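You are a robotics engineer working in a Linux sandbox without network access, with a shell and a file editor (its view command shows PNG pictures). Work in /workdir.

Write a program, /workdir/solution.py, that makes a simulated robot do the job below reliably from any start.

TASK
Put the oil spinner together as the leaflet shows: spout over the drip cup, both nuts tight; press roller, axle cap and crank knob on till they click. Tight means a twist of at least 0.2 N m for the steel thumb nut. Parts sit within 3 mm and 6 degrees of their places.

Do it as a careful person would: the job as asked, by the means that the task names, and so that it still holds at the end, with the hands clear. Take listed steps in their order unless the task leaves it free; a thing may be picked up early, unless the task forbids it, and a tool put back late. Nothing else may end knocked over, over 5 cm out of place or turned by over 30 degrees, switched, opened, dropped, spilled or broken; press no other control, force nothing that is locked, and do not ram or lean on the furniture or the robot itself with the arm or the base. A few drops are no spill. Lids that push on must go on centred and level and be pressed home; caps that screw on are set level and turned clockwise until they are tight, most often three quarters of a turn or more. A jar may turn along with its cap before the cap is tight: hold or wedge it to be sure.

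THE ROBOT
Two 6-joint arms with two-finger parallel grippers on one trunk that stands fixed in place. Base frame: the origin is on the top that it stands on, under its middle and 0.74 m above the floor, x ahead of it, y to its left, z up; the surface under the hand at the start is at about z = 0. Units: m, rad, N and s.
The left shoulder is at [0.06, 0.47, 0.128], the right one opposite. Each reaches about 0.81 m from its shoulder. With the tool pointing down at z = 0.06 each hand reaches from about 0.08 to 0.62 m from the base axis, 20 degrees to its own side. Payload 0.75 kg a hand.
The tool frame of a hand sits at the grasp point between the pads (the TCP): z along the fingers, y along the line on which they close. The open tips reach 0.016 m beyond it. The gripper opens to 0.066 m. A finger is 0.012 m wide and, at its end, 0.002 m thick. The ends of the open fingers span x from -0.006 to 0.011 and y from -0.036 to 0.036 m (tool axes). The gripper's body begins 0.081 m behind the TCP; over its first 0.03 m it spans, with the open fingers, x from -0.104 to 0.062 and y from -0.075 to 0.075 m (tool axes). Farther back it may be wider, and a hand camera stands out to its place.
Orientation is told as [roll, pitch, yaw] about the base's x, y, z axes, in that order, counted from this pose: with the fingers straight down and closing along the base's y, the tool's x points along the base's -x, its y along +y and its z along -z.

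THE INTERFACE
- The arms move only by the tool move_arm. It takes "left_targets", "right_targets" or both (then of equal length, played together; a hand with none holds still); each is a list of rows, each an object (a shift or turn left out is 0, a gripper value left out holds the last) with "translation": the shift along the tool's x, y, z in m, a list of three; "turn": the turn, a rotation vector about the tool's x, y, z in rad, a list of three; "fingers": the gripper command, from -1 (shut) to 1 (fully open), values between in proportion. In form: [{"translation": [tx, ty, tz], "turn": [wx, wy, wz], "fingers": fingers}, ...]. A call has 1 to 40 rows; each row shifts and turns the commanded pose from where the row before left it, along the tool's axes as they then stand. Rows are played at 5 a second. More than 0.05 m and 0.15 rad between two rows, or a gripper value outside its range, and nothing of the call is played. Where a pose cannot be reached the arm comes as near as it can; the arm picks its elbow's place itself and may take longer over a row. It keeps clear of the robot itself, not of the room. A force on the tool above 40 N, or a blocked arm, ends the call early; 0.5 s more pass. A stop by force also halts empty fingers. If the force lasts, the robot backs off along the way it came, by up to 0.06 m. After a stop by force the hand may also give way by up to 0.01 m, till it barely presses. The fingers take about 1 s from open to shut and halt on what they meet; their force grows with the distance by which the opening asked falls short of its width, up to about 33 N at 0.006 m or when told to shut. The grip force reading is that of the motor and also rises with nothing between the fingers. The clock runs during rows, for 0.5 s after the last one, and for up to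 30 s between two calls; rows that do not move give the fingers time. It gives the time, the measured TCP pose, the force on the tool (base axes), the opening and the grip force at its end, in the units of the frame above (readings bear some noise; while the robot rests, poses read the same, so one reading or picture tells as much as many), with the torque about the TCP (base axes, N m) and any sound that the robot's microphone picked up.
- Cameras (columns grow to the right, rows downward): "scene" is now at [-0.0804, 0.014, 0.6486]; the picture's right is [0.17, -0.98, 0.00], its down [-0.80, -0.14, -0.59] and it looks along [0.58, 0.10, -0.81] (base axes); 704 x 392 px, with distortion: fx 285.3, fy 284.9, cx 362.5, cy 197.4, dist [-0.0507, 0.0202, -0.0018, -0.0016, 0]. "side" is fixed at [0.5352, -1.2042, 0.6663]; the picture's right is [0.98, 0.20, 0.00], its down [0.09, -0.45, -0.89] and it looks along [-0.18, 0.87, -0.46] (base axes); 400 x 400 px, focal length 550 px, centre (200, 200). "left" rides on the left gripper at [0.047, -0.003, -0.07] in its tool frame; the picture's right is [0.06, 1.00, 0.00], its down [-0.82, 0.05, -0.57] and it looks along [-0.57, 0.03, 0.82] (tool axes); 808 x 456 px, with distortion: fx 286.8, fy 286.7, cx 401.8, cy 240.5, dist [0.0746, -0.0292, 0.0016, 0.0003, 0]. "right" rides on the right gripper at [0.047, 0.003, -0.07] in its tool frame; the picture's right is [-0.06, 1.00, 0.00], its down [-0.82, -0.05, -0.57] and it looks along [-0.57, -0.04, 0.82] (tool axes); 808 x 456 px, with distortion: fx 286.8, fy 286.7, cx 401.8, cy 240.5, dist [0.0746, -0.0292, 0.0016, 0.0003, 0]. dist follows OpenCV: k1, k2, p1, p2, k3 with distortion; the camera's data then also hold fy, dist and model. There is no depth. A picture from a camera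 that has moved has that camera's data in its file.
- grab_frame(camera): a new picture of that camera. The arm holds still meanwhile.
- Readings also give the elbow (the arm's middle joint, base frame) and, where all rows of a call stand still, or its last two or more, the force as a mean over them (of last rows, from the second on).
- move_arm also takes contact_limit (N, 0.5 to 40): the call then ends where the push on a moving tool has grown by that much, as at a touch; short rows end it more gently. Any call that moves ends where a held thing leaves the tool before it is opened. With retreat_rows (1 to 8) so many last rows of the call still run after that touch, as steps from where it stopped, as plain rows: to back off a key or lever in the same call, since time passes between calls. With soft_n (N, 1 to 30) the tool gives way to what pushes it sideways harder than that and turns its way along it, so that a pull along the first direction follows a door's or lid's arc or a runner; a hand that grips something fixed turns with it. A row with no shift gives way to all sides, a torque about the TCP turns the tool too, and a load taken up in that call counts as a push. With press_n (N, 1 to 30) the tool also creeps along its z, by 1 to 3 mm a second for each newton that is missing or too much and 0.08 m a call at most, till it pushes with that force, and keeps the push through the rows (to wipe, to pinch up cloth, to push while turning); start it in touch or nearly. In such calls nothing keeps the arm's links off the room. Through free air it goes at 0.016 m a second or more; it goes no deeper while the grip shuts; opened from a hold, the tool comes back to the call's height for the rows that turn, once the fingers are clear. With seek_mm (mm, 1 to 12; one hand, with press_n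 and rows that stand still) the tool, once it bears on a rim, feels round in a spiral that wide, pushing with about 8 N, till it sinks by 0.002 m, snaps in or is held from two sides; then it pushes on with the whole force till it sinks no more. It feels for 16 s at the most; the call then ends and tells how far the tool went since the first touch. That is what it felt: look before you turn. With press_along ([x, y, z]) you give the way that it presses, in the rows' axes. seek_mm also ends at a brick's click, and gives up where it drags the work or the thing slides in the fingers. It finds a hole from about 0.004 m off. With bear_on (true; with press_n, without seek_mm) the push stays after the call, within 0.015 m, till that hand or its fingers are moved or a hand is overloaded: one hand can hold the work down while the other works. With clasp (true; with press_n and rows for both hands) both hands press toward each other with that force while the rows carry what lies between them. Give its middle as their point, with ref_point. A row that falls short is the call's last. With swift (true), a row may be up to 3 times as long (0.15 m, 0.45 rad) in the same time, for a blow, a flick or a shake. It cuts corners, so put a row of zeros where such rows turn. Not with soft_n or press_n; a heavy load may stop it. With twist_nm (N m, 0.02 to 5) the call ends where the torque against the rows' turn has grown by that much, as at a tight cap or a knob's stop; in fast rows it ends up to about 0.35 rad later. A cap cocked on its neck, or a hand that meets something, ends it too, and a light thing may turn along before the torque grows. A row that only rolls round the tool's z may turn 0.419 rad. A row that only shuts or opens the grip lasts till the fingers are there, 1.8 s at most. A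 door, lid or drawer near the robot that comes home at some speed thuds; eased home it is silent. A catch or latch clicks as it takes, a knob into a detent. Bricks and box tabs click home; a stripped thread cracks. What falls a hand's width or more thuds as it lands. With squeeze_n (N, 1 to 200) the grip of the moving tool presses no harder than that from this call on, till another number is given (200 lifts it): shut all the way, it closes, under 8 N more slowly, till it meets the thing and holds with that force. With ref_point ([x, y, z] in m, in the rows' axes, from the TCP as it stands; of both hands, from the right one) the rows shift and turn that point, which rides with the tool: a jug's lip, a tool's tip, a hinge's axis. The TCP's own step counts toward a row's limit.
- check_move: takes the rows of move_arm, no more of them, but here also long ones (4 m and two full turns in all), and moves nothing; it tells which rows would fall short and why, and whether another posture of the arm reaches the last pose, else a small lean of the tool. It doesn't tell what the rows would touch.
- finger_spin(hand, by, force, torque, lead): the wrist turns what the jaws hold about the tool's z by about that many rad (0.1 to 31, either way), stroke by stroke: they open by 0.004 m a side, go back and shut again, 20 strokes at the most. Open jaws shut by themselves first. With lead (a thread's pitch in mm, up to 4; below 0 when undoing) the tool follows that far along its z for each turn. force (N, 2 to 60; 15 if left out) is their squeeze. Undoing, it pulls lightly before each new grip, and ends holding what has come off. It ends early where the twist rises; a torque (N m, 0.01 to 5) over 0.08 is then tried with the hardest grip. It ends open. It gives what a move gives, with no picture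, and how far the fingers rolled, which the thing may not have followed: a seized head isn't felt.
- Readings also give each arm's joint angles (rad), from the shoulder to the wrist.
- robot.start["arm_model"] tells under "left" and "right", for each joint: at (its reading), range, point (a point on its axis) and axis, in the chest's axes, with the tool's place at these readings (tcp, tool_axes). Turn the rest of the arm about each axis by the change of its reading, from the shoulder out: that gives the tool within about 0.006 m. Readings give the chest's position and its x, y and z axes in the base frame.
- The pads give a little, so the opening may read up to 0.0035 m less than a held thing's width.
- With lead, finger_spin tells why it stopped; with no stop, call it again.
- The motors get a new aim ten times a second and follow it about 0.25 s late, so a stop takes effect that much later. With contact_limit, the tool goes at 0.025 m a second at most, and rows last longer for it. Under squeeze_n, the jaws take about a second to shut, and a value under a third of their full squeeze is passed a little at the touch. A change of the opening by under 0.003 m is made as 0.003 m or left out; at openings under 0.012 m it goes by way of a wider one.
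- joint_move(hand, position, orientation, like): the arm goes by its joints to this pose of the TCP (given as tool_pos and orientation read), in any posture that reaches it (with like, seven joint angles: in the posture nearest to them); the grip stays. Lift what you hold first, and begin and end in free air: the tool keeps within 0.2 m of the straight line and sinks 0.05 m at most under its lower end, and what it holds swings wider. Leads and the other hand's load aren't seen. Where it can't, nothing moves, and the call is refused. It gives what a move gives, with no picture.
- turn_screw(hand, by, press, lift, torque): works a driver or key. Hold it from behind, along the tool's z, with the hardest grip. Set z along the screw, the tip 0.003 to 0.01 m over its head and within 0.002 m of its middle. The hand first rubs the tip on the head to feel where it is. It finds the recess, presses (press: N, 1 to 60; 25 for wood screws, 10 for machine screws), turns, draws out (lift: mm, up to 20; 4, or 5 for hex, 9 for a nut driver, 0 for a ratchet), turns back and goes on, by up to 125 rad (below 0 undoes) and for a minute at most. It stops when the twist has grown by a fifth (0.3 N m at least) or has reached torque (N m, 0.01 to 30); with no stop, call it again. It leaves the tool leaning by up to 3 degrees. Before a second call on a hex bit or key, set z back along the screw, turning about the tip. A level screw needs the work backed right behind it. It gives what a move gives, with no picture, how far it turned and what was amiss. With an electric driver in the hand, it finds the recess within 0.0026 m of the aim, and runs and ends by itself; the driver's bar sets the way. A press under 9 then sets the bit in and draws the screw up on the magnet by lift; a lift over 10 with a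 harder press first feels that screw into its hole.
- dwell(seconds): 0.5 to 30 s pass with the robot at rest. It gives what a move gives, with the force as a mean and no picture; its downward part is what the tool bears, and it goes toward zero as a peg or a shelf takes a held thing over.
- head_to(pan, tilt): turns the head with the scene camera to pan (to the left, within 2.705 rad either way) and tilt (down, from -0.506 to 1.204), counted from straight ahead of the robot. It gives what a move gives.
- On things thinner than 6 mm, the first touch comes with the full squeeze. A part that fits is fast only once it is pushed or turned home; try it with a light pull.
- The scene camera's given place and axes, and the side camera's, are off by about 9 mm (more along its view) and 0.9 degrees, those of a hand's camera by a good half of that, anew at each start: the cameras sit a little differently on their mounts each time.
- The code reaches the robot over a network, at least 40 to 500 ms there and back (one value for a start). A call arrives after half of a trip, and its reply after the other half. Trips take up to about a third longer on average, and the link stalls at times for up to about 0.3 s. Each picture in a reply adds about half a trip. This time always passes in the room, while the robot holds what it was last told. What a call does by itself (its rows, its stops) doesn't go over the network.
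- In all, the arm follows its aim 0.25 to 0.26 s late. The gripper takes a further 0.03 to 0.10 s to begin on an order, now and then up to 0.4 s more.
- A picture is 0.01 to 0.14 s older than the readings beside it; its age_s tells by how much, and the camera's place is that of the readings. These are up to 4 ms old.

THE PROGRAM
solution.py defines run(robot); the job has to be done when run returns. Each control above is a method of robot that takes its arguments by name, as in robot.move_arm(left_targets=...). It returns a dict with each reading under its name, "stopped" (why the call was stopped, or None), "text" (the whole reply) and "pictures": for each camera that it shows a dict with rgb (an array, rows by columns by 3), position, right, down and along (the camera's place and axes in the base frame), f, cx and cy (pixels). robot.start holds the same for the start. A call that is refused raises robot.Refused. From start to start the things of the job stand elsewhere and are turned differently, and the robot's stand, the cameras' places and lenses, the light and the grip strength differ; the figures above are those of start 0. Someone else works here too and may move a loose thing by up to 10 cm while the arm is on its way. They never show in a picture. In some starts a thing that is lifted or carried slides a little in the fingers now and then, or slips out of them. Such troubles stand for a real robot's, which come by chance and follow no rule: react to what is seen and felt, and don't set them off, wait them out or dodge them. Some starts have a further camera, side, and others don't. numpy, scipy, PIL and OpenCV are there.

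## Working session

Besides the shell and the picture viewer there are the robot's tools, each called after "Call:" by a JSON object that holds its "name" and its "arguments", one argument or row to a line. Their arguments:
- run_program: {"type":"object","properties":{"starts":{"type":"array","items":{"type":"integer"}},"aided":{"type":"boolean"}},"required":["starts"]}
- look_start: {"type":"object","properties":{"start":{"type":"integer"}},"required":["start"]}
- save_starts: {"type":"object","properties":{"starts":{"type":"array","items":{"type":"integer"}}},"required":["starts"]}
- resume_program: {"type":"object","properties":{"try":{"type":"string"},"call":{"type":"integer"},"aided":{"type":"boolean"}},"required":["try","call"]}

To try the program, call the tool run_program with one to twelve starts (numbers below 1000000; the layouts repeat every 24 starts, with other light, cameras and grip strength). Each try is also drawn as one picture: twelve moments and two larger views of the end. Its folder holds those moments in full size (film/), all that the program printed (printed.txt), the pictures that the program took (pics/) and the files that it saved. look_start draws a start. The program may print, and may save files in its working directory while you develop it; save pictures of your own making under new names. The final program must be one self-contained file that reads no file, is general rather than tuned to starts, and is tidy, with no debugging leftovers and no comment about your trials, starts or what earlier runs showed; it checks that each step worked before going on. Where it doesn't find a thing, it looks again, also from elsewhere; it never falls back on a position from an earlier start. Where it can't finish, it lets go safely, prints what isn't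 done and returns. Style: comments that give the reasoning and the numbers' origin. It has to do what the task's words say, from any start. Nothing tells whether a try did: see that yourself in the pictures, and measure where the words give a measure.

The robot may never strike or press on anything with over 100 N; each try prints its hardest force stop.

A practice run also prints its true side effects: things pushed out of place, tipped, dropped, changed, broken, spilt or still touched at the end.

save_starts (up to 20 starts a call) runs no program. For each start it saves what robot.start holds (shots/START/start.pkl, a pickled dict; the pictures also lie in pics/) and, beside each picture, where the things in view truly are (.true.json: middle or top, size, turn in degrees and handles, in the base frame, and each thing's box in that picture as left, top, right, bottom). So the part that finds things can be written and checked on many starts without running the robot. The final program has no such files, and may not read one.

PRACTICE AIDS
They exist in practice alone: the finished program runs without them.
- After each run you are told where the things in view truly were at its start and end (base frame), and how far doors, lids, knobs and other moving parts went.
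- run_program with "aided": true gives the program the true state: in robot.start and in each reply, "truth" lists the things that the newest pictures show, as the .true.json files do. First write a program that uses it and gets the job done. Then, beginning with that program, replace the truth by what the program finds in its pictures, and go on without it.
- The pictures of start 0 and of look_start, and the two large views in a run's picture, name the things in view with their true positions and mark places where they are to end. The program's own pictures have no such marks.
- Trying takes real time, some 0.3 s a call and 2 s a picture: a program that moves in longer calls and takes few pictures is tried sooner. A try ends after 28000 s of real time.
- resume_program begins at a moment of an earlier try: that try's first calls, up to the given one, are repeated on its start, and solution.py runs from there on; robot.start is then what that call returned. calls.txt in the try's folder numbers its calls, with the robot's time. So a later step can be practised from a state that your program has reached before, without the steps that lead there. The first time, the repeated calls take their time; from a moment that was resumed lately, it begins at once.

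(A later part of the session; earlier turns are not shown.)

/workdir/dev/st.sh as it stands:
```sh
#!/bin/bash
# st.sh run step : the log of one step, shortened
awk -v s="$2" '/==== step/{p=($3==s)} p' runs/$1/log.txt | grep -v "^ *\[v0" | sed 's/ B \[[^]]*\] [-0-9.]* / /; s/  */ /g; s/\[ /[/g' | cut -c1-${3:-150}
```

```bash
cd /workdir && dev/st.sh 043_start3 9 170 | grep -v "^ rest" | grep -v "^base\|^spot" | head -150
```

```text
==== step 9 call 898 time 2011.70 cpu 338.66
chain thumb nut 0.80 [('right', np.int64(4))]
move thumb nut right True -0.00
 T [-113. 0. 165.] tilt 0 yaw -81.00 [0.158, 0.172] 
measure thumb nut 0.80 [0.47 0.57 -0.02]
 T [-113. 0. 165.] tilt 0 yaw -81.00 [0.158, 0.172] 
measure thumb nut 0.79 [0.4 0.15 -0.07]
gripped thumb nut 23.90 32.60
 T [-113. 0. 165.] tilt 0 yaw -81.00 [0.158, 0.172] 
 T [181. -88. 7.] tilt 0 yaw -17.00 [0.0, 0.014] inhand err [-0.61 0.62 0.1 ]
grip thumb nut 0.88 117 [0. 0.05 -0. 0.52 0.01 0.02] free 0.89 [0.16 1.04 -0. 0.4 0. -0.52]
 >> DROPPED thumb nut 5 [283.68 -233.86 106.16] [188.84 -96.02 106.16]
MISHAP dropped on purpose 
 T [-113. 0. 165.] tilt 0 yaw -81.00 [0.158, 0.172] 
 T [-113. 0. 165.] tilt 0 yaw -81.00 [0.158, 0.172] 
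 T [-113. 0. 165.] tilt 0 yaw -81.00 [0.158, 0.172] 
 T [-113. 0. 165.] tilt 0 yaw -81.00 [0.158, 0.172] 
 T [-113. 0. 165.] tilt 0 yaw -81.00 [0.158, 0.172] 
 T [-113. 0. 165.] tilt 0 yaw -81.00 [0.158, 0.172] 
 T [-113. 0. 165.] tilt 0 yaw -81.00 [0.158, 0.172] 
 T [-113. 0. 165.] tilt 0 yaw -81.00 [0.158, 0.172] 
dumped hunt 930
 TRUE steel thumb nut [375. 63. 165.] tilt 0 [0.158, 0.172]
 TRUE steel thumb nut [286. -230. 7.] tilt 0 [0.0, 0.014]
sighted thumb nut 0.84 [0.29 -0.23 0.01] 0.00 False
chain thumb nut 1.69 [('right', np.int64(4))]
move thumb nut right True -0.00
 T [-113. 0. 165.] tilt 0 yaw -81.00 [0.158, 0.172] 
measure thumb nut 0.87 [0.13 0.22 -0.01]
 T [-113. 0. 165.] tilt 0 yaw -81.00 [0.158, 0.172] 
measure thumb nut 0.82 [0.09 -0.06 0.11]
gripped thumb nut 24.70 33.10
 T [-113. 0. 165.] tilt 0 yaw -81.00 [0.158, 0.172] 
 T [179. -89. 7.] tilt 0 yaw -16.00 [0.0, 0.014] inhand err [0.68 0.66 0.02]
grip thumb nut 0.89 122 [0.01 0.02 -0. -0.23 0.02 -0.15] free 0.92 [0.17 0.39 -0. 0.19 0. -0.26]
 >> 937 move_arm stopped in row 6 (right hand): the held thing left the tool
MISHAP stopped in row 6 (right hand): the held thing left the tool; the commanded pose is now the measured one 
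 T [-113. 0. 165.] tilt 0 yaw -81.00 [0.158, 0.172] 
 T [-113. 0. 165.] tilt 0 yaw -81.00 [0.158, 0.172] 
 T [-113. 0. 165.] tilt 0 yaw -81.00 [0.158, 0.172] 
 T [-113. 0. 165.] tilt 0 yaw -81.00 [0.158, 0.172] 
 T [-113. 0. 165.] tilt 0 yaw -81.00 [0.158, 0.172] 
 T [-113. 0. 165.] tilt 0 yaw -81.00 [0.158, 0.172] 
 T [-113. 0. 165.] tilt 0 yaw -81.00 [0.158, 0.172] 
 T [-113. 0. 165.] tilt 0 yaw -81.00 [0.158, 0.172] 
dumped hunt 960
 TRUE steel thumb nut [375. 63. 165.] tilt 0 [0.158, 0.172]
 TRUE steel thumb nut [273. -151. 7.] tilt 180 [0.0, 0.014]
sighted thumb nut 0.78 [0.28 -0.15 0.01] 180.00 False
chain thumb nut 34.66 [('right', np.int64(17)), ('left', np.int64(11)), ('right', np.int64(4))]
move thumb nut right False -35.00
 T [-113. 0. 165.] tilt 0 yaw -81.00 [0.158, 0.172] 
measure thumb nut 0.72 [-0.1 0.38 0.01]
 T [-113. 0. 165.] tilt 0 yaw -81.00 [0.158, 0.172] 
measure thumb nut 0.68 [0.04 -0.08 0.03]
gripped thumb nut 24.70 33.30
 T [-113. 0. 165.] tilt 0 yaw -81.00 [0.158, 0.172] 
 T [101. -102. 7.] tilt 180 yaw 212.00 [0.0, 0.014] inhand err [1.01 0.34 0.13]
grip thumb nut 0.65 190 [0.01 0.04 0.03 -0.35 -0.01 -0.3 ] free 0.67 [-0.36 -0.42 -0.24 0.25 0.03 -0.62]
 T [-113. 0. 165.] tilt 0 yaw -81.00 [0.158, 0.172] 
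 T [-284. -99. 64.] tilt 91 yaw 59.00 [0.05, 0.078] inhand err [0.47 1.31 -0.3 ]
slip? thumb nut 0.64 0.76 [1.25 2.18 0.82 -0.12 0.01 0.85] 24.70 votes 199 10 8 3
 T [-113. 0. 165.] tilt 0 yaw -81.00 [0.158, 0.172] 
measure thumb nut 0.59 [-0.04 4.12 0.02]
chain thumb nut 15.64 [('left', np.int64(11)), ('right', np.int64(4))]
move thumb nut left False -35.00
 T [-113. 0. 165.] tilt 0 yaw -81.00 [0.158, 0.172] 
measure thumb nut 0.27 [0.76 -2.83 -0.01]
MISHAP the thumb nut is no longer where it was 
 T [-113. 0. 165.] tilt 0 yaw -81.00 [0.158, 0.172] 
 T [-113. 0. 165.] tilt 0 yaw -81.00 [0.158, 0.172] 
 T [-113. 0. 165.] tilt 0 yaw -81.00 [0.158, 0.172] 
 T [-113. 0. 165.] tilt 0 yaw -81.00 [0.158, 0.172] 
 T [-113. 0. 165.] tilt 0 yaw -81.00 [0.158, 0.172] 
 T [-113. 0. 165.] tilt 0 yaw -81.00 [0.158, 0.172] 
 T [-113. 0. 165.] tilt 0 yaw -81.00 [0.158, 0.172] 
 T [-113. 0. 165.] tilt 0 yaw -81.00 [0.158, 0.172] 
dumped hunt 1000
 TRUE steel thumb nut [375. 63. 165.] tilt 0 [0.158, 0.172]
 TRUE steel thumb nut [273. 239. 13.] tilt 90 [-0.003, 0.029]
sighted thumb nut 0.79 [0.27 0.24 0.01] 90.00 False
chain thumb nut 21.67 [('left', np.int64(11)), ('right', np.int64(4))]
move thumb nut left False -35.00
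 T [-113. 0. 165.] tilt 0 yaw -81.00 [0.158, 0.172] 
measure thumb nut 0.32 [2.94 -1.17 -0.01]
 [v1003_122]
 T [-113. 0. 165.] tilt 0 yaw -81.00 [0.158, 0.172] 
measure thumb nut 0.45 [-2.85 1.64 -0.05]
 [v1005_123]
gripped thumb nut 24.30 32.50
 T [-113. 0. 165.] tilt 0 yaw -81.00 [0.158, 0.172] 
 T [-288. -102. 13.] tilt 90 yaw 59.00 [-0.003, 0.028] inhand err [1.01 -0.76 0.77]
grip thumb nut 0.67 165 [0. 0.03 -0.04 -0.21 0.09 0.26] free 0.72 [0.11 -0.09 -0.14 -0.46 -0.05 0.99]
 [v1008_124]
 >> 1009 move_arm stopped in row 5 (left hand): the held thing left the tool
MISHAP stopped in row 5 (left hand): the held thing left the tool; the commanded pose is now the measured one 
 T [-113. 0. 165.] tilt 0 yaw -81.00 [0.158, 0.172] 
 T [-113. 0. 165.] tilt 0 yaw -81.00 [0.158, 0.172] 
 T [-113. 0. 165.] tilt 0 yaw -81.00 [0.158, 0.172] 
 T [-113. 0. 165.] tilt 0 yaw -81.00 [0.158, 0.172] 
 T [-113. 0. 165.] tilt 0 yaw -81.00 [0.158, 0.172] 
 T [-113. 0. 165.] tilt 0 yaw -81.00 [0.158, 0.172] 
 T [-113. 0. 165.] tilt 0 yaw -81.00 [0.158, 0.172] 
 T [-113. 0. 165.] tilt 0 yaw -81.00 [0.158, 0.172] 
dumped hunt 1032
 TRUE steel thumb nut [375. 63. 165.] tilt 0 [0.158, 0.172]
 TRUE steel thumb nut [269. 233. 7.] tilt 0 [0.0, 0.014]
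sighted thumb nut 0.77 [0.26 0.24 0.01] 0.00 False
chain thumb nut 11.41 [('left', np.int64(5)), ('right', np.int64(4))]
move thumb nut left False 8.00
 T [-113. 0. 165.] tilt 0 yaw -81.00 [0.158, 0.172] 
measure thumb nut 0.77 [0.28 0.57 0.01]
 [v1035_125]
 T [-113. 0. 165.] tilt 0 yaw -81.00 [0.158, 0.172] 
measure thumb nut 0.82 [-0.01 -0.48 0.16]
 [v1037_126]
gripped thumb nut 24.30 33.10
 T [-113. 0. 165.] tilt 0 yaw -81.00 [0.158, 0.172] 
 T [-283. -106. 7.] tilt 0 yaw 2.00 [0.0, 0.014] inhand err [0.56 0.66 -0.1 ]
grip thumb nut 0.86 113 [-0.01 -0.06 0.01 -0.15 0.08 -0.51] free 0.89 [-0.25 0.24 0.03 0.35 -0.03 -0.64]
 [v1041_127]
 >> 1042 move_arm stopped in row 6 (left hand): the held thing left the tool
MISHAP stopped in row 6 (left hand): the held thing left the tool; the commanded pose is now the measured one 
 T [-113. 0. 165.] tilt 0 yaw -81.00 [0.158, 0.172] 
 T [-113. 0. 165.] tilt 0 yaw -81.00 [0.158, 0.172] 
 T [-113. 0. 165.] tilt 0 yaw -81.00 [0.158, 0.172] 
 T [-113. 0. 165.] tilt 0 yaw -81.00 [0.158, 0.172] 
 T [-113. 0. 165.] tilt 0 yaw -81.00 [0.158, 0.172] 
 T [-113. 0. 165.] tilt 0 yaw -81.00 [0.158, 0.172] 
 T [-113. 0. 165.] tilt 0 yaw -81.00 [0.158, 0.172] 
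 T [-113. 0. 165.] tilt 0 yaw -81.00 [0.158, 0.172] 
dumped hunt 1065
 TRUE steel thumb nut [375. 63. 165.] tilt 0 [0.158, 0.172]
 TRUE steel thumb nut [213. 241. 7.] tilt 180 [0.0, 0.014]
sighted thumb nut 0.82 [0.21 0.24 0.01] 180.00 False
chain thumb nut 31.65 [('right', np.int64(23)), ('right', np.int64(0)), ('right', np.int64(4))]
move thumb nut right False 60.00
 T [-113. 0. 165.] tilt 0 yaw -81.00 [0.158, 0.172] 
measure thumb nut 0.67 [0.82 -0.02 -0.02]
 [v1067_128]
 T [-113. 0. 165.] tilt 0 yaw -81.00 [0.158, 0.172] 
measure thumb nut 0.54 [-0.1 -4.39 0.24]
 [v1069_129]
 settle 4 [0.45 0.17 -0.21 -0.07 0.39 0.19] [73.77 -25.06 52.11 67.66 16.11 -73.4 ] [0.09 -0.64 0.7 0.27 -0.55 -1.15] [0.0, -0.4, -2.5]
gripped thumb nut 0.00 25.60
MISHAP the fingers did not shut on the thumb nut 
 T [-113. 0. 165.] tilt 0 yaw -81.00 [0.158, 0.172] 
 T [-113. 0. 165.] tilt 0 yaw -81.00 [0.158, 0.172] 
 T [-113. 0. 165.] tilt 0 yaw -81.00 [0.158, 0.172] 
chain thumb nut 32.12 [('left', np.int64(17)), ('right', np.int64(11)), ('right', np.int64(4))]
```

```bash
cd /workdir && for d in runs/0[2-4]*; do [ -f $d/log.txt ] && awk -v r=$(basename $d) '/^gripped/{g=$0;n++} /==== step/{s=$3} /^ *>>.*left the tool/{print r, "step",s, "grip#",n, g, $3,$4,$5,$6,$7,$8,$9}' $d/log.txt; done; echo; for d in runs/0[3-4]*; do [ -f $d/log.txt ] && grep -a "^gripped" $d/log.txt; done | awk '{k=$2" "$3; if ($3+0>0) k=$2; c[k]++} END{for(k in c) print k,c[k]}'
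```

```text
023_start0 step 2 grip# 3 gripped drum 2.70 33.50 move_arm stopped in row 6 (left hand):
023_start0 step 9 grip# 12 gripped thumb nut 24.60 32.90 move_arm stopped in row 9 (right hand):
023_start10 step 8 grip# 11 gripped thumb nut 24.80 22.00 move_arm stopped in row 1 (left hand):
026_start9 step 8 grip# 11 gripped thumb nut 24.30 27.20 move_arm stopped in row 16 (left hand):
027_start10 step 4 grip# 6 gripped lid 28.60 22.10 move_arm stopped in row 22 (left hand):
028_start1 step 8 grip# 12 gripped thumb nut 24.80 33.20 move_arm stopped in row 6 (left hand):
028_start1 step 8 grip# 13 gripped thumb nut 24.80 33.20 move_arm stopped in row 4 (left hand):
031_start10 step 8 grip# 11 gripped thumb nut 24.80 22.80 move_arm stopped in row 5 (left hand):
031_start5 step 9 grip# 14 gripped thumb nut 24.60 29.90 move_arm stopped in row 2 (right hand):
031_start9 step 9 grip# 12 gripped thumb nut 24.70 26.80 move_arm stopped in row 3 (right hand):
036_start9 step 9 grip# 13 gripped thumb nut 24.30 27.00 move_arm stopped in row 6 (right hand):
039_start0 step 3 grip# 4 gripped basket 7.00 33.20 move_arm stopped in row 6 (left hand):
040_start0 step 8 grip# 10 gripped thumb nut 23.90 33.00 move_arm stopped in row 6 (right hand):
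040_start10 step 8 grip# 11 gripped thumb nut 24.80 22.30 move_arm heard: thud | stopped in row
040_start5 step 10 grip# 14 gripped hand wheel 18.70 30.00 move_arm stopped in row 6 (right hand):
040_start7 step 3 grip# 4 gripped basket 7.00 33.10 move_arm stopped in row 6 (left hand):
040_start9 step 9 grip# 12 gripped thumb nut 24.70 26.80 move_arm stopped in row 1 (right hand):
040_start9 step 9 grip# 12 gripped thumb nut 24.70 26.80 move_arm stopped in row 3 (right hand):
040_start9 step 9 grip# 12 gripped thumb nut 24.70 26.80 move_arm stopped in row 7 (right hand):
040_start9 step 9 grip# 12 gripped thumb nut 24.70 26.80 move_arm stopped in row 3 (right hand):
043_start3 step 9 grip# 24 gripped thumb nut 24.70 33.10 move_arm stopped in row 6 (right hand):
043_start3 step 9 grip# 26 gripped thumb nut 24.30 32.50 move_arm stopped in row 5 (left hand):
043_start3 step 9 grip# 27 gripped thumb nut 24.30 33.10 move_arm stopped in row 6 (left hand):

crank knob 50
basket 39
drum 41
spacer sleeve 84
bridge bar 49
lid 39
drip cup 51
drive roller 34
axle cap 30
bearing bush 50
thumb nut 108
hand wheel 28
```

```bash
cd /workdir && dev/st.sh 043_start3 9 170 | grep -v "^ rest" | grep -v "^base\|^spot\|-113. 0. 165\|\[v1" | tail -n +88 | head -60; cat src/e_arm.py
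```

```text
# ---------------------------------------------------------------- the arms

# Link lengths from robot.start["arm_model"]. The joint angles used here are zero with the arm stretched out
# level; the limits are the model's, a little narrowed.
UPPER_ARM, FOREARM, HAND = 0.3059, 0.3, 0.1998
FLANGE = spin(Y, 90 * DEG)
LOWEST = np.array([-2.9, -3.1, 0.0, -2.0, 0.25, -2.9])
HIGHEST = np.array([2.9, -0.25, 2.6, 2.0, 2.1, 2.9])
STRETCH = 0.595                 # shoulder to wrist; at the full 0.606 the elbow would have no control left
SUPPLE = 15 * MM                # the spare reach for fine work; it leaves the elbow bent by 34 degrees
DOWNWARD = spin(Y, 180 * DEG)   # the tool at orientation zero
FULL_OPENING = 66 * MM
LENS = {"left": np.array([47.25, -2.9, -70.5]) * MM, "right": np.array([47.25, 2.9, -70.5]) * MM}    # as given, tool frame

# A joint comes to rest short of its aim: by its friction, either way, and by its sag. Both were measured over
# many moves, in degrees, as a constant and a share for each N m that the arm's own weight puts on the joint.
FRICTION = np.array([[0.16, 0.53, 0.44, 0.1, 0.22, 0.14], [0, 0.08, 0, 0, 0, 0]]) * DEG
SAG = np.array([[0, 0.18, 0.41, 0, 0, 0], [0, 0.15, 0, 0.66, 0.28, 0]]) * DEG


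def links(angles):
    """The frames of elbow, wrist and tool, from the shoulder."""
    q = np.moveaxis(angles, -1, 0)
    elbow = spin(Z, q[0]) @ spin(Y, q[1]) @ shift(UPPER_ARM)
    wrist = elbow @ spin(Y, q[2]) @ shift(FOREARM)
    return elbow, wrist, wrist @ spin(X, q[3]) @ spin(Y, q[4]) @ spin(X, q[5]) @ shift(HAND) @ FLANGE


def angles_for(tool):
    """Joint angles, elbow up, for tool frames given from the shoulder, and the stretch that they take."""
    wrist = tool[..., :3, 3] - HAND * tool[..., :3, Z]
    stretch = length(wrist)
    far = np.clip(stretch, 0.02, UPPER_ARM + FOREARM - 1e-6)
    swing = np.arctan2(wrist[..., Y], wrist[..., X])
    lift = -np.arcsin(wrist[..., Z] / stretch) - np.arccos((UPPER_ARM**2 + far**2 - FOREARM**2) / (2 * UPPER_ARM * far))
    bend = np.arccos((far**2 - UPPER_ARM**2 - FOREARM**2) / (2 * UPPER_ARM * FOREARM))
    rest = spin(Y, -lift - bend) @ spin(Z, -swing) @ tool @ FLANGE.T
    return np.stack([swing, lift, bend, np.arctan2(rest[..., 1, 0], -rest[..., 2, 0]),
                     np.arccos(np.clip(rest[..., 0, 0], -1, 1)), np.arctan2(rest[..., 0, 1], rest[..., 0, 2])], -1), stretch


def burden(angles):
    """The moments (N m) of the arm's weight that matter, taking 8, 9 and 9 N for upper arm, forearm and hand."""
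    elbow, wrist, tool = links(angles)
    hand = 9 * 0.4 * (tool - wrist)[..., :3, 3]
    arm = 8.5 * elbow[..., :3, 3] + 13.5 * wrist[..., :3, 3] + hand
    axes = (elbow[..., :3, Y], wrist[..., :3, X], (wrist @ spin(X, angles[..., 3]))[..., :3, Y])
    result = np.zeros(angles.shape)
    for joint, axis, lever in zip((1, 3, 4), axes, (arm, hand, hand)):
        result[..., joint] = axis[..., Y] * lever[..., X] - axis[..., X] * lever[..., Y]
    return result


def eased(count):
    """Shares of a way for so many rows, starting and ending gently."""
    speed = np.minimum(np.minimum(np.arange(count), np.arange(count)[::-1]) + 0.5, 2.0)
    return np.cumsum(speed) / speed.sum()


def rows_for(way, turn, pace):
    """How many eased rows a move of that length and turn takes at this share of the greatest speed."""
    return int(np.ceil(max(way / 0.04, turn / 0.12) / pace + 1.5))


class Link:
    """The line to the robot, with its latest readings and the sounds it has reported."""

    def __init__(self, robot):
        self.robot, self.reply, self.heard = robot, robot.start, ""

    def call(self, control, **arguments):
        try:
            self.reply = getattr(self.robot, control)(**arguments)
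        except self.robot.Refused as refusal:
            raise Mishap(f"{control} was refused: {refusal}") from refusal
        self.heard += str(self.reply.get("heard", ""))
        return self.reply

    def picture(self, camera):
        return self.robot.grab_frame(camera=camera)["pictures"][camera]


class Arm:
    """One arm. angles are the joints as read; pose is where the tool truly is, given the measured errors."""

    def __init__(self, link, side):
        self.link, self.side = link, side
        start = link.robot.start
        self.shoulder = shift(*np.add(start["chest position"], start["arm_model"][side]["point"][1]))
        # The tool's place is read with a fixed offset of about a millimetre, which the camera's place is free of.
        camera, self.offset = View(start["pictures"][side]).read, np.zeros(3)
        self.offset = np.clip(apply(self.read_pose, LENS[side]) - camera[:3, 3], -2 * MM, 2 * MM)
        self.read_mount = inv(self.read_pose) @ camera
        self.set_errors(np.zeros(18))
        self.aim = self.read_pose       # the commanded pose, from which the rows count
        self.adrift = True              # whether that is only a guess, as at first and after a stop
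        self.bias = np.zeros(6)         # what the friction model leaves unexplained, such as a load's sag
        self.moves = 0                  # free moves since the load last changed
        self.held = None
        self.errand = None              # while the hand is down among things: its goal, and how far it came down

    def set_errors(self, errors):
        """The errors of the shoulder's frame, of the six joints' zeros and of the camera's mount."""
        self.errors, self.zeros = errors, errors[6:12]
        self.root, self.mount = self.shoulder @ nudge(errors[:6]), self.read_mount @ nudge(errors[12:])

    def reading(self, name):
        return self.link.reply[f"{self.side}_{name}"]

    @property
    def read_pose(self):
        return frame(Rotation.from_euler("xyz", self.reading("orientation")).as_matrix(),
                     self.reading("tool_pos") - self.offset) @ DOWNWARD

    @property
    def angles(self):
        return angles_for(inv(self.shoulder) @ self.read_pose)[0]

    @property
    def pose(self):
        return self.pose_at(self.angles)

    @property
    def opening(self):
        return self.reading("grip_width")

    @property
    def has_lost_load(self):
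        return self.held is not None and self.opening < self.held.part.width * MM / 2

    def pose_at(self, angles):
        return self.root @ links(angles + self.zeros)[2]

    def solve(self, poses):
        """The joint angles for true poses, and the spare reach (m), which is negative where there are none."""
        angles, stretch = angles_for(inv(self.root) @ poses)
        angles = angles - self.zeros
        return angles, np.where(((angles > LOWEST) & (angles < HIGHEST)).all(-1), STRETCH - stretch, -1.0)

    def look(self):
        view = View(self.link.picture(self.side), self.opening)
        view.angles = angles_for(inv(self.shoulder) @ view.read @ inv(self.read_mount))[0]
        self.place_view(view)
        return view

    def place_view(self, view):
        view.mount, view.tool = self.mount, self.pose_at(view.angles)
        view.pose = view.tool @ self.mount

    @property
    def resting_aim(self):
        """The commanded pose that holds the arm where it is. A stop leaves one like it, to within some 5 mm."""
        return self.shoulder @ links(self.angles + self.lead(self.angles, 0))[2]

    def take_aim(self):
        """Makes the commanded pose a known one; only in free air."""
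        self.bias, self.moves = np.zeros(6), 0
        aim = self.resting_aim
        self.link.call("joint_move", hand=self.side, position=aim[:3, 3].tolist(), like=list(self.reading("joint angles")),
                       orientation=Rotation.from_matrix((aim @ DOWNWARD.T)[:3, :3]).as_euler("xyz").tolist())
        self.aim, self.adrift = aim, False

    def send(self, aims, opening=None, rest=1, **options):
        """Plays rows through the commanded poses, then holds still for some rows."""
        rows = []
        for aim in aims:
            step = step_of(inv(self.aim) @ aim)
            most = 0.41 if abs(np.delete(step, Z)).max() < 1e-7 else 0.145    # a row's limits; a plain roll may be longer
            count = int(max(length(step[:3]) / most, length(step[3:]) / 0.048)) + 1
            for k in range(count):
                row = step_of(inv(nudge(step * k / count)) @ nudge(step * (k + 1) / count)).round(7)
                rows.append({"translation": row[3:].tolist(), "turn": row[:3].tolist()})
            self.aim = aim
        rows += [{"translation": [0.0, 0.0, 0.0]} for _ in range(rest)]
        if opening is not None:
            rows[0]["fingers"] = float(np.clip(2 * opening / FULL_OPENING - 1, -1, 1))
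        for first in range(0, len(rows), 40):
            reply = self.link.call("move_arm", **{f"{self.side}_targets": rows[first:first + 40]}, **options)
            if reply["stopped"]:
                self.aim, self.adrift = self.resting_aim, True
                break
        return reply

    def lead(self, angles, way):
        """The aim's lead over joints that move forward (way 1) or back (-1), or that are to stay put (0)."""
        moments = burden(angles)
        return way * (FRICTION[0] + FRICTION[1] * moments) - SAG[0] - SAG[1] * moments + self.bias

    def drive(self, path, free=True, **options):
        """Moves the joints through the rows of the path. Only moves in free air teach about friction."""
        path = np.atleast_2d(path)
        steps = np.diff(np.vstack([self.angles, path]), axis=0)
        way = np.sign(steps) * (abs(steps) > 1e-5)
        for k in range(1, len(way)):
            way[k] = np.where(way[k] == 0, way[k - 1], way[k])
        reply = self.send(self.shoulder @ links(path + self.lead(path, way))[2], **options)
        if reply["stopped"]:
            if free:
                raise Mishap(reply["stopped"])
        elif free:
            # Each call's aim is off by about a millimetre at random, so a miss is believed only in part.
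            miss = abs(way[-1]) * np.clip(path[-1] - self.angles, -DEG, DEG)
            self.bias = np.clip(self.bias + max(1 / (self.moves + 1.5), 0.25) * miss, -1.3 * DEG, 1.3 * DEG)
            self.moves += 1
        return reply

    def swept(self, stations, pace=1.0):
        """The rows of a path that runs straight, in joint angles, from station to station."""
        rows = []
        for start, end in zip(stations, stations[1:]):
            poses = self.pose_at(np.linspace(start, end, 9))
            steps = step_of(inv(poses[:-1]) @ poses[1:])
            count = rows_for(length(steps[:, 3:]).sum(), length(steps[:, :3]).sum(), pace)
            rows.append(start + eased(count)[:, None] * (end - start))
        return np.vstack(rows)

    def straight(self, goal, pace=0.5):
        """The rows of a path on which the tool runs straight to the goal."""
        start = self.pose
        step = step_of(inv(start) @ goal)
        shares = eased(rows_for(length(step[3:]), length(step[:3]), pace))
        return self.solve(np.array([start @ nudge(share * step) for share in shares]))[0]

    def glide(self, goal, pace=0.5, **options):
        return self.drive(self.straight(goal, pace), **options)

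    def withdraw(self, **options):
        """Goes straight up to the height from which the errand began."""
        goal, lift = self.errand
        self.glide(shift(z=max(goal[Z, 3] + lift - self.pose[Z, 3], 0)) @ self.pose, **options)
        self.errand = None

    def rates(self, point):
        """How the tool turns and how a point of it (room) moves with each joint: 6 x 6."""
        moved = self.pose_at(self.angles + 1e-5 * np.eye(6)) @ inv(self.pose)
        return step_of(shift(*-point) @ moved @ shift(*point)).T / 1e-5

    def settle(self, goal, point, tolerance=0.5 * MM, turn=2 * DEG):
        """Brings a point of the tool (its frame) to its place in the goal pose; gives the miss (room).

        Turning the shoulder or the elbow back means crossing up to 20 mm of slack, so the last millimetres are
        made with the swing and the wrist, at the price of a fraction of a degree in lean.
        """
        allowed = np.array([0.8 * DEG, 0.8 * DEG, turn, tolerance, tolerance, 2 * MM])
        for attempt in range(7):
            here = apply(self.pose, point)
            miss = step_of(shift(*-here) @ goal @ inv(self.pose) @ shift(*here))
            if attempt >= SETTLELOG: note("      settle", attempt, miss / np.repeat([DEG, MM], 3), self.angles / DEG, self.bias / DEG, self.reading("contact_force"))
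            if attempt == 6 or (length(miss[3:5]) < tolerance and (abs(miss) < allowed).all()):
                return miss[3:]
            rates = self.rates(here) / allowed[:, None]
            for joints in ([0, 4], [0, 4, 5], [0, 3, 4, 5], [0, 1, 3, 4, 5], [0, 1, 2, 3, 4, 5]):
                step = np.zeros(6)
                step[joints] = np.linalg.lstsq(rates[:, joints], miss / allowed, rcond=None)[0]
                if abs(rates @ step - miss / allowed).max() < 0.85:
                    break
            self.drive(self.angles + np.where(abs(step) > 0.02 * DEG, step, 0))

    def grip(self, opening, **options):
        return self.send([], opening, **options)
```

```bash
cd /workdir && cat dev/slips.py; python dev/slips.py 2>&1 | tail -50
```

```text
import sys,re,glob
for f in sorted(sum((glob.glob(p+'/log.txt') for p in sys.argv[1:]),[])):
    L=open(f).read().split('\n');blocked=False
    for i,l in enumerate(L):
        if l.startswith('grip '): blocked=False;first=True
        if l.startswith(('BLOCKED','in ')): blocked=True
        if l.startswith('SLIPPED'):
            T=[x for x in L[max(i-6,0):i] if 'inhand' in x]
            T2=[x for x in L[i:i+14] if 'inhand' in x]
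            g=lambda t:re.search(r'tilt \S+',t).group(0)+' '+t[t.index('inhand err')+10:]
            print(f.split('/')[1],'B' if blocked else ' ',L[i-1][6:],'|',g(T[-1]) if T else '','|',g(T2[0]) if T2 else '')
```

```bash
cd /workdir && python dev/slips.py 'runs/02[6-9]*' 'runs/03*' 'runs/04*' 2>&1 | sed 's/  */ /g; s/votes[^|]*//' | cut -c1-170 | grep -v " B " | head -70
```

```text
026_start0 bearing bush 0.73 1.69 [ 0.89 5.5 -0.38 0.22 0. -1.84] 20.40 | tilt 0 [ 0.47 -0.15 -0.5 ] | tilt 6 [ 2.11 0.24 -1.56]
026_start0 drip cup 0.55 2.10 [-0.14 0.46 -0.01 0.35 0.04 -2.01] 47.20 | tilt 0 [ 0.2 -0.02 0.97] | 
026_start0 drum 0.31 2.35 [-0.38 0.54 -0.48 -0.24 0.96 0.22] 2.20 | tilt 2 [-11.85 -4.25 -4.72] | tilt 2 [-13.08 -3.83 -4.25]
026_start0 drum 0.83 5.07 [ 0.26 -1.42 -0.99 0.05 0.66 5.39] 2.20 | tilt 2 [-12.36 -4.31 -4.07] | 
026_start0 lid 0.58 1.55 [-0.41 -1.27 0.1 -0.19 0.02 0.55] 28.60 | tilt 0 [-0.47 -0.7 -0.35] | 
026_start0 bridge bar 0.88 10.41 [ 0.01 5.15 0.02 0.96 -0.01 2.39] 35.40 | tilt 5 [-0.16 0.83 -5.1 ] | tilt 5 [ 0.85 -0.23 0.36]
026_start0 thumb nut 0.85 1.71 [-0.34 0.29 0.02 -0. 0.03 1.48] 24.20 | tilt 0 [-0.72 -0.71 -0.76] | tilt 1 [-0.66 -0.1 0.79]
026_start9 drum 0.36 2.19 [-0.05 1.44 0.07 -0.72 1.33 -1.45] 2.30 | tilt 1 [-10.91 -4.24 -0.84] | tilt 1 [-11.73 -5.41 -2.37]
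026_start9 lid 0.56 1.58 [-0.25 -1.09 0.1 -0.2 0. 0.59] 28.50 | tilt 1 [ 0.71 -0.61 -1.55] | tilt 1 [ 0.27 -1.32 -1.06]
027_start0 bearing bush 0.65 2.22 [ 0.17 7.79 -0.05 -0.29 -0.02 0.36] 20.60 | tilt 0 [-0. -0.52 0.26] | 
027_start0 lid 0.53 1.73 [-0.38 -1.48 0.1 -0.2 0.06 0.54] 28.70 | tilt 0 [ 0.4 -0.79 -1.26] | tilt 0 [-0.09 -0.64 -0.78]
027_start0 thumb nut 0.86 1.71 [-0.04 0.4 -0.01 -0.04 -0.06 1.56] 24.40 | tilt 0 [-0.2 -0.94 -1.63] | tilt 0 [-0.6 -0.96 0.13]
027_start0 axle cap 0.71 4.65 [ 0.22 15.58 -0.13 -0.18 -0. -0.59] 16.70 | tilt 1 [ 1.27 -0.69 0.13] | tilt 22 [ 3.19 -1.79 -1.74]
027_start0 axle cap 0.63 1.78 [-0.58 -0.71 0.26 0.45 -0.03 0.42] 16.70 | tilt 3 [-0.12 -0.26 -1.06] | 
027_start10 drum 0.93 2.32 [ 0.97 0.04 -0.2 0.16 -0.06 0.06] 2.40 | tilt 1 [ -0.35 -11.56 -1.32] | tilt 1 [ -0.33 -12.16 -1.13]
027_start10 basket 0.79 4.29 [-0.07 -0.24 0.04 1.43 -0.07 3.23] 7.10 | tilt 0 [-0.05 0.3 -5.67] | tilt 0 [-0.03 0.32 -2.14]
027_start5 lid 0.60 20.71 [ -0.83 -22.33 -0.17 -0.3 0.01 0.37] 28.90 | tilt 25 [ 0.56 -3.35 -0.7 ] | tilt 25 [ 2.53 -1.35 -0.38]
027_start5 lid 0.59 7.03 [-0. 0.63 0. 0.82 -0.03 4.38] 28.10 | tilt 0 [-0.85 -0.64 -5.59] | tilt 0 [-0.26 -1.32 -1.23]
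027_start9 drum 0.93 2.35 [-1.02 0. 0.28 0. 0.07 -0.05] 2.30 | tilt 1 [-12.94 -2.85 -1.59] | tilt 1 [-13.35 -3.18 -0.39]
028_start1 drum 0.88 1.97 [ 0.75 0.07 0.6 -0.01 -0.14 -0.1 ] 3.20 | tilt 1 [-12.82 -0.9 -1.32] | tilt 0 [-12.13 0.11 -0.42]
028_start1 spacer sleeve 0.79 1.66 [-0.06 1.66 0. -1.26 -0. 4.27] 16.60 | tilt 0 [ 0.23 1.17 -3.03] | tilt 1 [-0.23 0.16 1.56]
028_start1 thumb nut 0.65 5.87 [-0.06 0.45 0.02 0.73 0.01 3.2 ] 24.10 | tilt 0 [ 0.51 -0.73 -2.35] | tilt 0 [-0.16 -1.13 0.25]
028_start2 bearing bush 0.72 0.84 [-0.31 3.59 0.16 0.99 0.16 -2.23] 20.50 | tilt 0 [ 0.83 -0.37 -0.84] | tilt 37 [ 1.08 -0.61 -0.02]
028_start2 drum 0.89 1.80 [ 0.89 0.09 0.11 -0.19 0.04 0.32] 2.70 | tilt 2 [-14.01 1.06 -1.09] | tilt 1 [-13.58 1.03 0.69]
028_start3 drum 0.88 13.52 [-0.7 -2.52 1.87 0.56 0.06 7.13] 2.30 | tilt 3 [-4.4 9.19 -9.47] | 
028_start3 drum 0.76 5.00 [ 1.9 -0.05 -0.98 0.01 -0.01 0.44] 3.00 | tilt 3 [-15.56 0.08 -2.74] | tilt 3 [-14.7 0.37 0.19]
028_start4 drum 0.81 5.86 [ 1.1 -1.62 -1.25 -0.59 -0.17 4.26] 2.10 | tilt 1 [-13.61 -0.67 -5.54] | tilt 1 [-12.42 -0.76 0.32]
028_start4 bridge bar 0.92 6.24 [-0.43 -3.82 0.31 0.72 -0.05 2.23] 35.70 | tilt 3 [-0.39 -0.18 -3.31] | tilt 3 [-0.53 0.17 0.28]
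028_start4 bridge bar 0.92 11.12 [-0.03 4.89 0.12 0.87 -0.02 3.46] 35.70 | tilt 5 [ 0.78 1.61 -5.69] | tilt 5 [ 0.72 0.43 -0.33]
028_start4 bridge bar 0.89 1.00 [-0.01 -0.53 -0.03 -0.05 -0.01 0.14] 35.70 | tilt 0 [ 0.41 -0.54 -0.21] | 
028_start4 crank knob 0.69 5.56 [ 0.29 -3.88 -0.35 2.54 0.13 0.93] 16.20 | tilt 1 [-0.12 0.93 -2.29] | tilt 1 [0.05 1.14 0.24]
030_start5 bearing bush 0.70 0.98 [ 0.45 3.88 -0.13 0.51 -0.03 -1.47] 20.70 | tilt 180 [-0.34 0.47 -0.19] | tilt 176 [-0.33 1.93 -1.27]
031_start10 drum 0.95 2.65 [ 1.13 0.03 0.04 -0.04 -0.06 0.04] 2.40 | tilt 2 [ -0.82 -11.94 -2.11] | tilt 2 [ -0.41 -12.21 -1.74]
031_start10 lid 0.56 13.84 [-0.23 0.52 0.09 2.41 0.01 5.99] 28.20 | tilt 1 [-0.02 -0.8 -7.07] | tilt 1 [ 0.01 -0.91 -0.61]
031_start10 bridge bar 0.83 13.01 [-0.35 5.63 0.18 1.06 0.02 4.45] 35.70 | tilt 6 [ 0.87 0.41 -7.09] | tilt 6 [-1.16 0.46 -0.34]
031_start10 thumb nut 0.80 2.22 [-0.11 -2.03 0.06 0.5 -0.04 0.44] 24.50 | tilt 2 [-0.73 2.95 -1.02] | tilt 2 [-0.9 2.96 -0.28]
031_start11 drum 0.78 2.01 [-1.13 -0.05 -0.12 -0.13 -0.08 -0.11] 2.10 | tilt 2 [-12.77 1.34 -1.54] | tilt 1 [-12.38 1.37 -0.04]
031_start11 bridge bar 0.82 9.76 [-0.24 3.97 0.11 1.56 0.02 3.87] 35.50 | tilt 4 [ 0.02 2.5 -4.65] | tilt 4 [-0.02 2.1 0.84]
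031_start11 thumb nut 0.77 1.94 [-0.02 1.3 -0. -0.07 0.02 1.83] 24.10 | tilt 1 [-0.41 1.89 -0.39] | tilt 1 [-0.75 1.82 1.43]
031_start25 drum 0.89 2.46 [ 0.87 -0.05 0.79 -0.14 0.01 0.13] 3.20 | tilt 1 [-12.51 0.47 -2. ] | tilt 0 [-12.47 1.64 -0.93]
031_start25 drive roller 0.90 1.46 [ 0.26 3.28 -0.07 -0.19 0.03 0.13] 21.00 | tilt 0 [0.08 0.5 0.19] | tilt 0 [0.11 0.37 0.18]
031_start5 drum 0.56 1.10 [0.37 0.28 0.47 0.47 0.13 0.34] 2.30 | tilt 2 [ -6.08 -13.14 -0.15] | tilt 3 [ -5.53 -13.21 -0.34]
031_start5 lid 0.56 19.91 [ -1.3 -21.38 -0.25 -0.66 0.03 0.27] 28.90 | tilt 23 [ 0.35 -2.93 -0.59] | tilt 2 [ 1.41 0.68 -0.32]
031_start6 bearing bush 0.67 0.85 [ 0.15 4.04 -0.04 0.63 0.12 -1.63] 20.60 | tilt 0 [ 0.55 1.05 -0.54] | tilt 4 [ 1.11 0.83 -2.27]
031_start6 drum 0.96 2.27 [-1.1 -0.01 0.11 0.14 0.06 -0.19] 2.30 | tilt 2 [-13.32 -1.13 -0.96] | tilt 1 [-12.4 -0.66 0.05]
031_start7 drum 0.97 2.27 [ 1.01 -0.09 -0.21 0.17 0.01 -0.17] 2.20 | tilt 1 [11.19 -0.06 -1.43] | tilt 1 [11.5 -0.52 -0.42]
031_start7 bridge bar 0.82 7.58 [ 0.18 3.07 0.09 -0.05 -0.02 2.57] 35.50 | tilt 4 [ 0.73 0.36 -3.42] | tilt 4 [-0.33 -0.73 0.21]
031_start7 drive roller 0.79 1.32 [ 1. 3.04 -0.23 -0.01 0.22 -0.25] 21.00 | tilt 1 [1.68 0.35 0.04] | tilt 1 [ 1.87 1.51 -0.25]
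031_start7 crank knob 0.59 4.23 [-0.39 -0.04 0.52 0.63 -0.1 3.21] 16.20 | tilt 2 [ 2.32 -2.73 -1.61] | tilt 2 [ 1.74 -1.56 1.77]
031_start8 drum 0.89 1.87 [-0.98 0.02 -0.11 -0.05 0.06 0.28] 2.00 | tilt 1 [-14.13 0.48 -1.81] | tilt 0 [-13.81 -0.5 0.34]
031_start9 drum 0.94 2.08 [-0.88 0.07 0.23 0.02 0.06 0.01] 2.30 | tilt 1 [-12.98 -1.89 -1.53] | tilt 1 [-13.3 -2.16 -0.44]
036_start10 drum 0.94 6.17 [ 1.06 0.1 0.32 -0.11 -0.16 4.48] 2.40 | tilt 1 [ -0.09 -12.83 -6.83] | tilt 1 [ 0.59 -12.88 -1.1 ]
036_start10 basket 0.76 1.52 [ 0.11 -0.04 -0.05 0.53 -0.01 1.05] 7.10 | tilt 0 [-0.46 -0.72 -3.38] | tilt 0 [-0.35 -0.75 -2.22]
036_start11 drum 0.76 1.90 [-1.19 -0.06 -0.01 -0.04 -0.11 -0.35] 2.10 | tilt 2 [-13.25 0.68 -1.38] | tilt 1 [-12.73 0.75 -0.16]
036_start11 drive roller 0.88 1.24 [-0.44 -2.19 0.23 0.46 -0.02 -0.38] 21.00 | tilt 0 [ 0.14 -0.44 0.19] | 
036_start7 drum 0.98 6.27 [ 0.97 0.98 0.49 -0.04 -0.22 4.26] 2.20 | tilt 1 [11.38 -0.92 -6.12] | tilt 1 [12.07 0.22 -0.65]
036_start7 basket 0.90 4.68 [ 0.17 -0.48 -0. 0.12 0.01 4.08] 7.00 | tilt 1 [-0.7 -0.65 -6.04] | tilt 1 [-0.69 -0.52 -1.98]
036_start7 drive roller 0.80 1.26 [ 1.22 2.96 -0.31 -0.02 0.2 -0.14] 21.00 | tilt 1 [ 0.06 0.65 -0.39] | tilt 1 [ 0.22 1.76 -0.58]
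036_start9 drum 0.95 1.07 [-0.25 0.06 0.21 0.16 0.04 0.06] 2.30 | tilt 0 [-13.25 -1.83 -1.11] | 
039_start0 drum 0.89 7.05 [-0.79 -2.52 0.8 -0.02 0.15 5.32] 2.10 | tilt 2 [-10.49 -2.64 -6.02] | tilt 2 [-11.81 -1.45 -0.85]
039_start0 thumb nut 0.75 5.40 [ 0.41 1.37 -0.19 1.14 0.01 2.13] 24.20 | tilt 1 [ 0.43 0.29 -1.85] | tilt 0 [0.46 1.98 0.21]
039_start1 drip cup 0.44 6.95 [-0.17 0.08 -0.01 -0.7 0.04 -4.41] 45.00 | tilt 2 [-0.3 -0.65 4.98] | tilt 2 [-1.2 -0.46 0.51]
039_start1 drum 0.83 2.29 [ 0.81 -0.04 1.42 1.08 -0.03 -0.03] 3.20 | tilt 1 [-13.54 -1.44 -1.81] | tilt 1 [-12.88 -0.42 -1.03]
039_start2 drum 0.88 2.44 [ 1.01 0.05 0.49 -0.25 -0.05 0.25] 3.10 | tilt 1 [-12.32 0.31 -0.98] | tilt 0 [-12.4 0.55 0.01]
039_start3 drum 0.92 3.87 [-1.25 -0.19 1.45 -0.26 0.05 0.2 ] 2.70 | tilt 2 [-11.98 0.34 1.15] | 
039_start3 drum 0.82 6.77 [ 2.18 -0.58 -1.95 0.06 -0.06 -0.09] 2.70 | tilt 3 [-14.27 -0.36 -3.4 ] | tilt 0 [-12.49 -1.06 -0.71]
039_start4 drum 0.93 2.64 [-0.87 0.86 -0.5 -0.47 -0.11 0.36] 2.10 | tilt 2 [-12.33 -0.4 -0.95] | tilt 1 [-12.84 -0.85 0.22]
039_start4 spacer sleeve 0.60 1.28 [ 0.21 1.71 0.03 -1.12 -0.16 3.32] 16.50 | tilt 0 [-0.26 -0.53 -1.24] | tilt 1 [-0.02 -1.04 2.64]
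039_start4 thumb nut 0.78 1.19 [ 0.42 1.96 -0.01 -0.29 -0.07 1.49] 24.30 | tilt 3 [ 0.02 -0.13 -0.59] | tilt 3 [ 0.31 -0.02 0.95]
039_start5 bearing bush 0.70 1.23 [ 0.01 3.98 0.01 0.78 0.14 -1.94] 20.70 | tilt 0 [-0.6 1.32 0.64] | tilt 4 [ 0.24 2.14 -1.28]
```

```bash
cd /workdir && dev/st.sh 043_start3 9 170 | grep -v "^ rest" | grep -v "^base\|^spot\|-113. 0. 165" | tail -n 32; echo ------; dev/st.sh 043_start5 9 170 | grep -v "^ rest" | grep -v "^base\|^spot\|0. 16[45]. *\] tilt" | head -100
```

```text
measure thumb nut 0.82 [-0.01 -0.48 0.16]
 [v1037_126]
gripped thumb nut 24.30 33.10
 T [-283. -106. 7.] tilt 0 yaw 2.00 [0.0, 0.014] inhand err [0.56 0.66 -0.1 ]
grip thumb nut 0.86 113 [-0.01 -0.06 0.01 -0.15 0.08 -0.51] free 0.89 [-0.25 0.24 0.03 0.35 -0.03 -0.64]
 [v1041_127]
 >> 1042 move_arm stopped in row 6 (left hand): the held thing left the tool
MISHAP stopped in row 6 (left hand): the held thing left the tool; the commanded pose is now the measured one 
dumped hunt 1065
 TRUE steel thumb nut [375. 63. 165.] tilt 0 [0.158, 0.172]
 TRUE steel thumb nut [213. 241. 7.] tilt 180 [0.0, 0.014]
sighted thumb nut 0.82 [0.21 0.24 0.01] 180.00 False
chain thumb nut 31.65 [('right', np.int64(23)), ('right', np.int64(0)), ('right', np.int64(4))]
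move thumb nut right False 60.00
measure thumb nut 0.67 [0.82 -0.02 -0.02]
 [v1067_128]
measure thumb nut 0.54 [-0.1 -4.39 0.24]
 [v1069_129]
 settle 4 [0.45 0.17 -0.21 -0.07 0.39 0.19] [73.77 -25.06 52.11 67.66 16.11 -73.4 ] [0.09 -0.64 0.7 0.27 -0.55 -1.15] [0.0, -0.4, -2.5]
gripped thumb nut 0.00 25.60
MISHAP the fingers did not shut on the thumb nut 
chain thumb nut 32.12 [('left', np.int64(17)), ('right', np.int64(11)), ('right', np.int64(4))]
move thumb nut left False -35.00
measure thumb nut 0.14 [3.08 8.47 -0. ]
 [v1087_130]
MISHAP the thumb nut is no longer where it was 
Traceback (most recent call last):
 File "solution.py", line 2623, in run
 assert b.persist(b.do,STEPS[k])
 ~~~~~~~~~^^^^^^^^^^^^^^^
AssertionError

------
==== step 9 call 1023 time 2686.70 cpu 1070.35
chain thumb nut 40.59 [('right', np.int64(9))]
move thumb nut right True 37.00
 T [-111.85 0.23 165. ] tilt 0 yaw -151.00 [0.158, 0.172] 
measure thumb nut 0.72 [-0.56 -1.1 -0.04]
 [v1025_100]
 T [-111.85 0.23 165. ] tilt 0 yaw -151.00 [0.158, 0.172] 
measure thumb nut 0.78 [-0.27 0.62 -0.12]
 [v1027_101]
gripped thumb nut 24.60 30.50
 T [-111.85 0.23 165. ] tilt 0 yaw -151.00 [0.158, 0.172] 
 T [248.65 -434.7 7. ] tilt 0 yaw -154.00 [0.0, 0.014] inhand err [-1.15 -0.83 0.16]
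grip thumb nut 0.93 141 [-0.01 -0.01 0.06 0.03 0.02 0.24] free 0.94 [-0.11 -0.16 0.08 -0.19 -0.02 0.35]
 [v1029_102]
 >> DROPPED thumb nut 7 [355.93 -431.43 138.87] [264.98 -437.15 138.87]
MISHAP dropped on purpose 
 T [-111.85 0.23 165. ] tilt 0 yaw -151.00 [0.158, 0.172] 
 T [-111.85 0.23 165. ] tilt 0 yaw -151.00 [0.158, 0.172] 
 T [-111.85 0.23 165. ] tilt 0 yaw -151.00 [0.158, 0.172] 
 T [-111.85 0.23 165. ] tilt 0 yaw -151.00 [0.158, 0.172] 
 T [-111.85 0.23 165. ] tilt 0 yaw -151.00 [0.158, 0.172] 
 T [-111.85 0.23 165. ] tilt 0 yaw -151.00 [0.158, 0.172] 
 T [-111.85 0.23 165. ] tilt 0 yaw -151.00 [0.158, 0.172] 
 T [-111.85 0.23 165. ] tilt 0 yaw -151.00 [0.158, 0.172] 
dumped hunt 1053
 TRUE steel thumb nut [151. 107. 165.] tilt 0 [0.158, 0.172]
 TRUE steel thumb nut [224. -436. 7.] tilt 180 [0.0, 0.014]
sighted thumb nut 0.92 [0.23 -0.43 0.01] 180.00 False
chain thumb nut 65.28 [('right', np.int64(23)), ('right', np.int64(11)), ('left', np.int64(7))]
move thumb nut right False 60.00
 T [-111.85 0.23 165. ] tilt 0 yaw -151.00 [0.158, 0.172] 
measure thumb nut 0.45 [1.71 -0.69 -0.01]
 [v1056_103]
 T [-111.85 0.23 165. ] tilt 0 yaw -151.00 [0.158, 0.172] 
measure thumb nut 0.60 [2.38 -1.36 0.08]
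 [v1058_104]
gripped thumb nut 0.00 23.50
MISHAP the fingers did not shut on the thumb nut 
 T [-111.85 0.23 165. ] tilt 0 yaw -151.00 [0.158, 0.172] 
 T [-111.85 0.23 165. ] tilt 0 yaw -151.00 [0.158, 0.172] 
 T [-111.85 0.23 165. ] tilt 0 yaw -151.00 [0.158, 0.172] 
chain thumb nut 65.31 [('right', np.int64(23)), ('right', np.int64(11)), ('left', np.int64(7))]
move thumb nut right False 60.00
 T [-111.85 0.23 165. ] tilt 0 yaw -151.00 [0.158, 0.172] 
measure thumb nut 0.19 [-8.54 4.06 -0.01]
 [v1072_105]
MISHAP the thumb nut is no longer where it was 
 T [-111.85 0.23 165. ] tilt 0 yaw -151.00 [0.158, 0.172] 
 T [-111.85 0.23 165. ] tilt 0 yaw -151.00 [0.158, 0.172] 
 T [-111.85 0.23 165. ] tilt 0 yaw -151.00 [0.158, 0.172] 
 T [-111.85 0.23 165. ] tilt 0 yaw -151.00 [0.158, 0.172] 
 T [-111.85 0.23 165. ] tilt 0 yaw -151.00 [0.158, 0.172] 
 T [-111.85 0.23 165. ] tilt 0 yaw -151.00 [0.158, 0.172] 
 T [-111.85 0.23 165. ] tilt 0 yaw -151.00 [0.158, 0.172] 
 T [-111.85 0.23 165. ] tilt 0 yaw -151.00 [0.158, 0.172] 
dumped hunt 1092
 TRUE steel thumb nut [151. 107. 165.] tilt 0 [0.158, 0.172]
 TRUE steel thumb nut [215. -431. 7.] tilt 180 [0.0, 0.014]
sighted thumb nut 0.90 [0.22 -0.43 0.01] 180.00 False
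chain thumb nut 65.32 [('right', np.int64(17)), ('right', np.int64(11)), ('left', np.int64(7))]
move thumb nut right False -35.00
 T [-111.85 0.23 165. ] tilt 0 yaw -151.00 [0.158, 0.172] 
measure thumb nut 0.67 [0.85 0.17 -0.01]
 [v1094_106]
 T [-111.85 0.23 165. ] tilt 0 yaw -151.00 [0.158, 0.172] 
measure thumb nut 0.75 [0.03 -0.15 -0.08]
 [v1096_107]
gripped thumb nut 24.20 30.20
 T [-111.85 0.23 165. ] tilt 0 yaw -151.00 [0.158, 0.172] 
 T [131.96 -482.49 7. ] tilt 180 yaw 50.00 [0.0, 0.014] inhand err [-0.81 0.79 0.37]
grip thumb nut 0.66 192 [0.01 0.01 0.05 -0.83 0.04 -0.5 ] free 0.65 [0.86 -0.68 0.6 0.17 0.06 -0.37]
 [v1099_108]
 T [-111.85 0.23 165. ] tilt 0 yaw -151.00 [0.158, 0.172] 
 T [340.98 -363.85 67. ] tilt 90 yaw 199.00 [0.051, 0.083] inhand err [-0.86 0.76 0.33]
slip? thumb nut 0.67 0.44 [0.51 2.75 0.36 -0.06 -0.05 0.46] 24.20 votes 190 3 0 2
 T [-111.85 0.23 165. ] tilt 0 yaw -151.00 [0.158, 0.172] 
measure thumb nut 0.79 [-0. 0.59 -0.11]
 [v1107_109]
chain thumb nut 50.03 [('right', np.int64(11)), ('left', np.int64(7))]
move thumb nut right False -35.00
 T [-111.85 0.23 165. ] tilt 0 yaw -151.00 [0.158, 0.172] 
measure thumb nut 0.31 [2.36 0.49 -0.02]
 [v1109_110]
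 T [-111.85 0.23 165. ] tilt 0 yaw -151.00 [0.158, 0.172] 
measure thumb nut 0.22 [-0.82 -1.34 0. ]
 [v1111_111]
MISHAP the thumb nut is no longer where it was 
 T [-111.85 0.23 165. ] tilt 0 yaw -151.00 [0.158, 0.172] 
 T [-111.85 0.23 165. ] tilt 0 yaw -151.00 [0.158, 0.172] 
 T [-111.85 0.23 165. ] tilt 0 yaw -151.00 [0.158, 0.172] 
 T [-111.85 0.23 165. ] tilt 0 yaw -151.00 [0.158, 0.172] 
 T [-111.85 0.23 165. ] tilt 0 yaw -151.00 [0.158, 0.172] 
 T [-111.85 0.23 165. ] tilt 0 yaw -151.00 [0.158, 0.172] 
 T [-111.85 0.23 165. ] tilt 0 yaw -151.00 [0.158, 0.172] 
 T [-111.85 0.23 165. ] tilt 0 yaw -151.00 [0.158, 0.172] 
dumped hunt 1131
 TRUE steel thumb nut [151. 107. 165.] tilt 0 [0.158, 0.172]
 TRUE steel thumb nut [449. -391. 13.] tilt 90 [-0.003, 0.029]
sighted thumb nut 0.78 [0.45 -0.39 0.01] 90.00 False
chain thumb nut 56.02 [('right', np.int64(11)), ('left', np.int64(7))]
```

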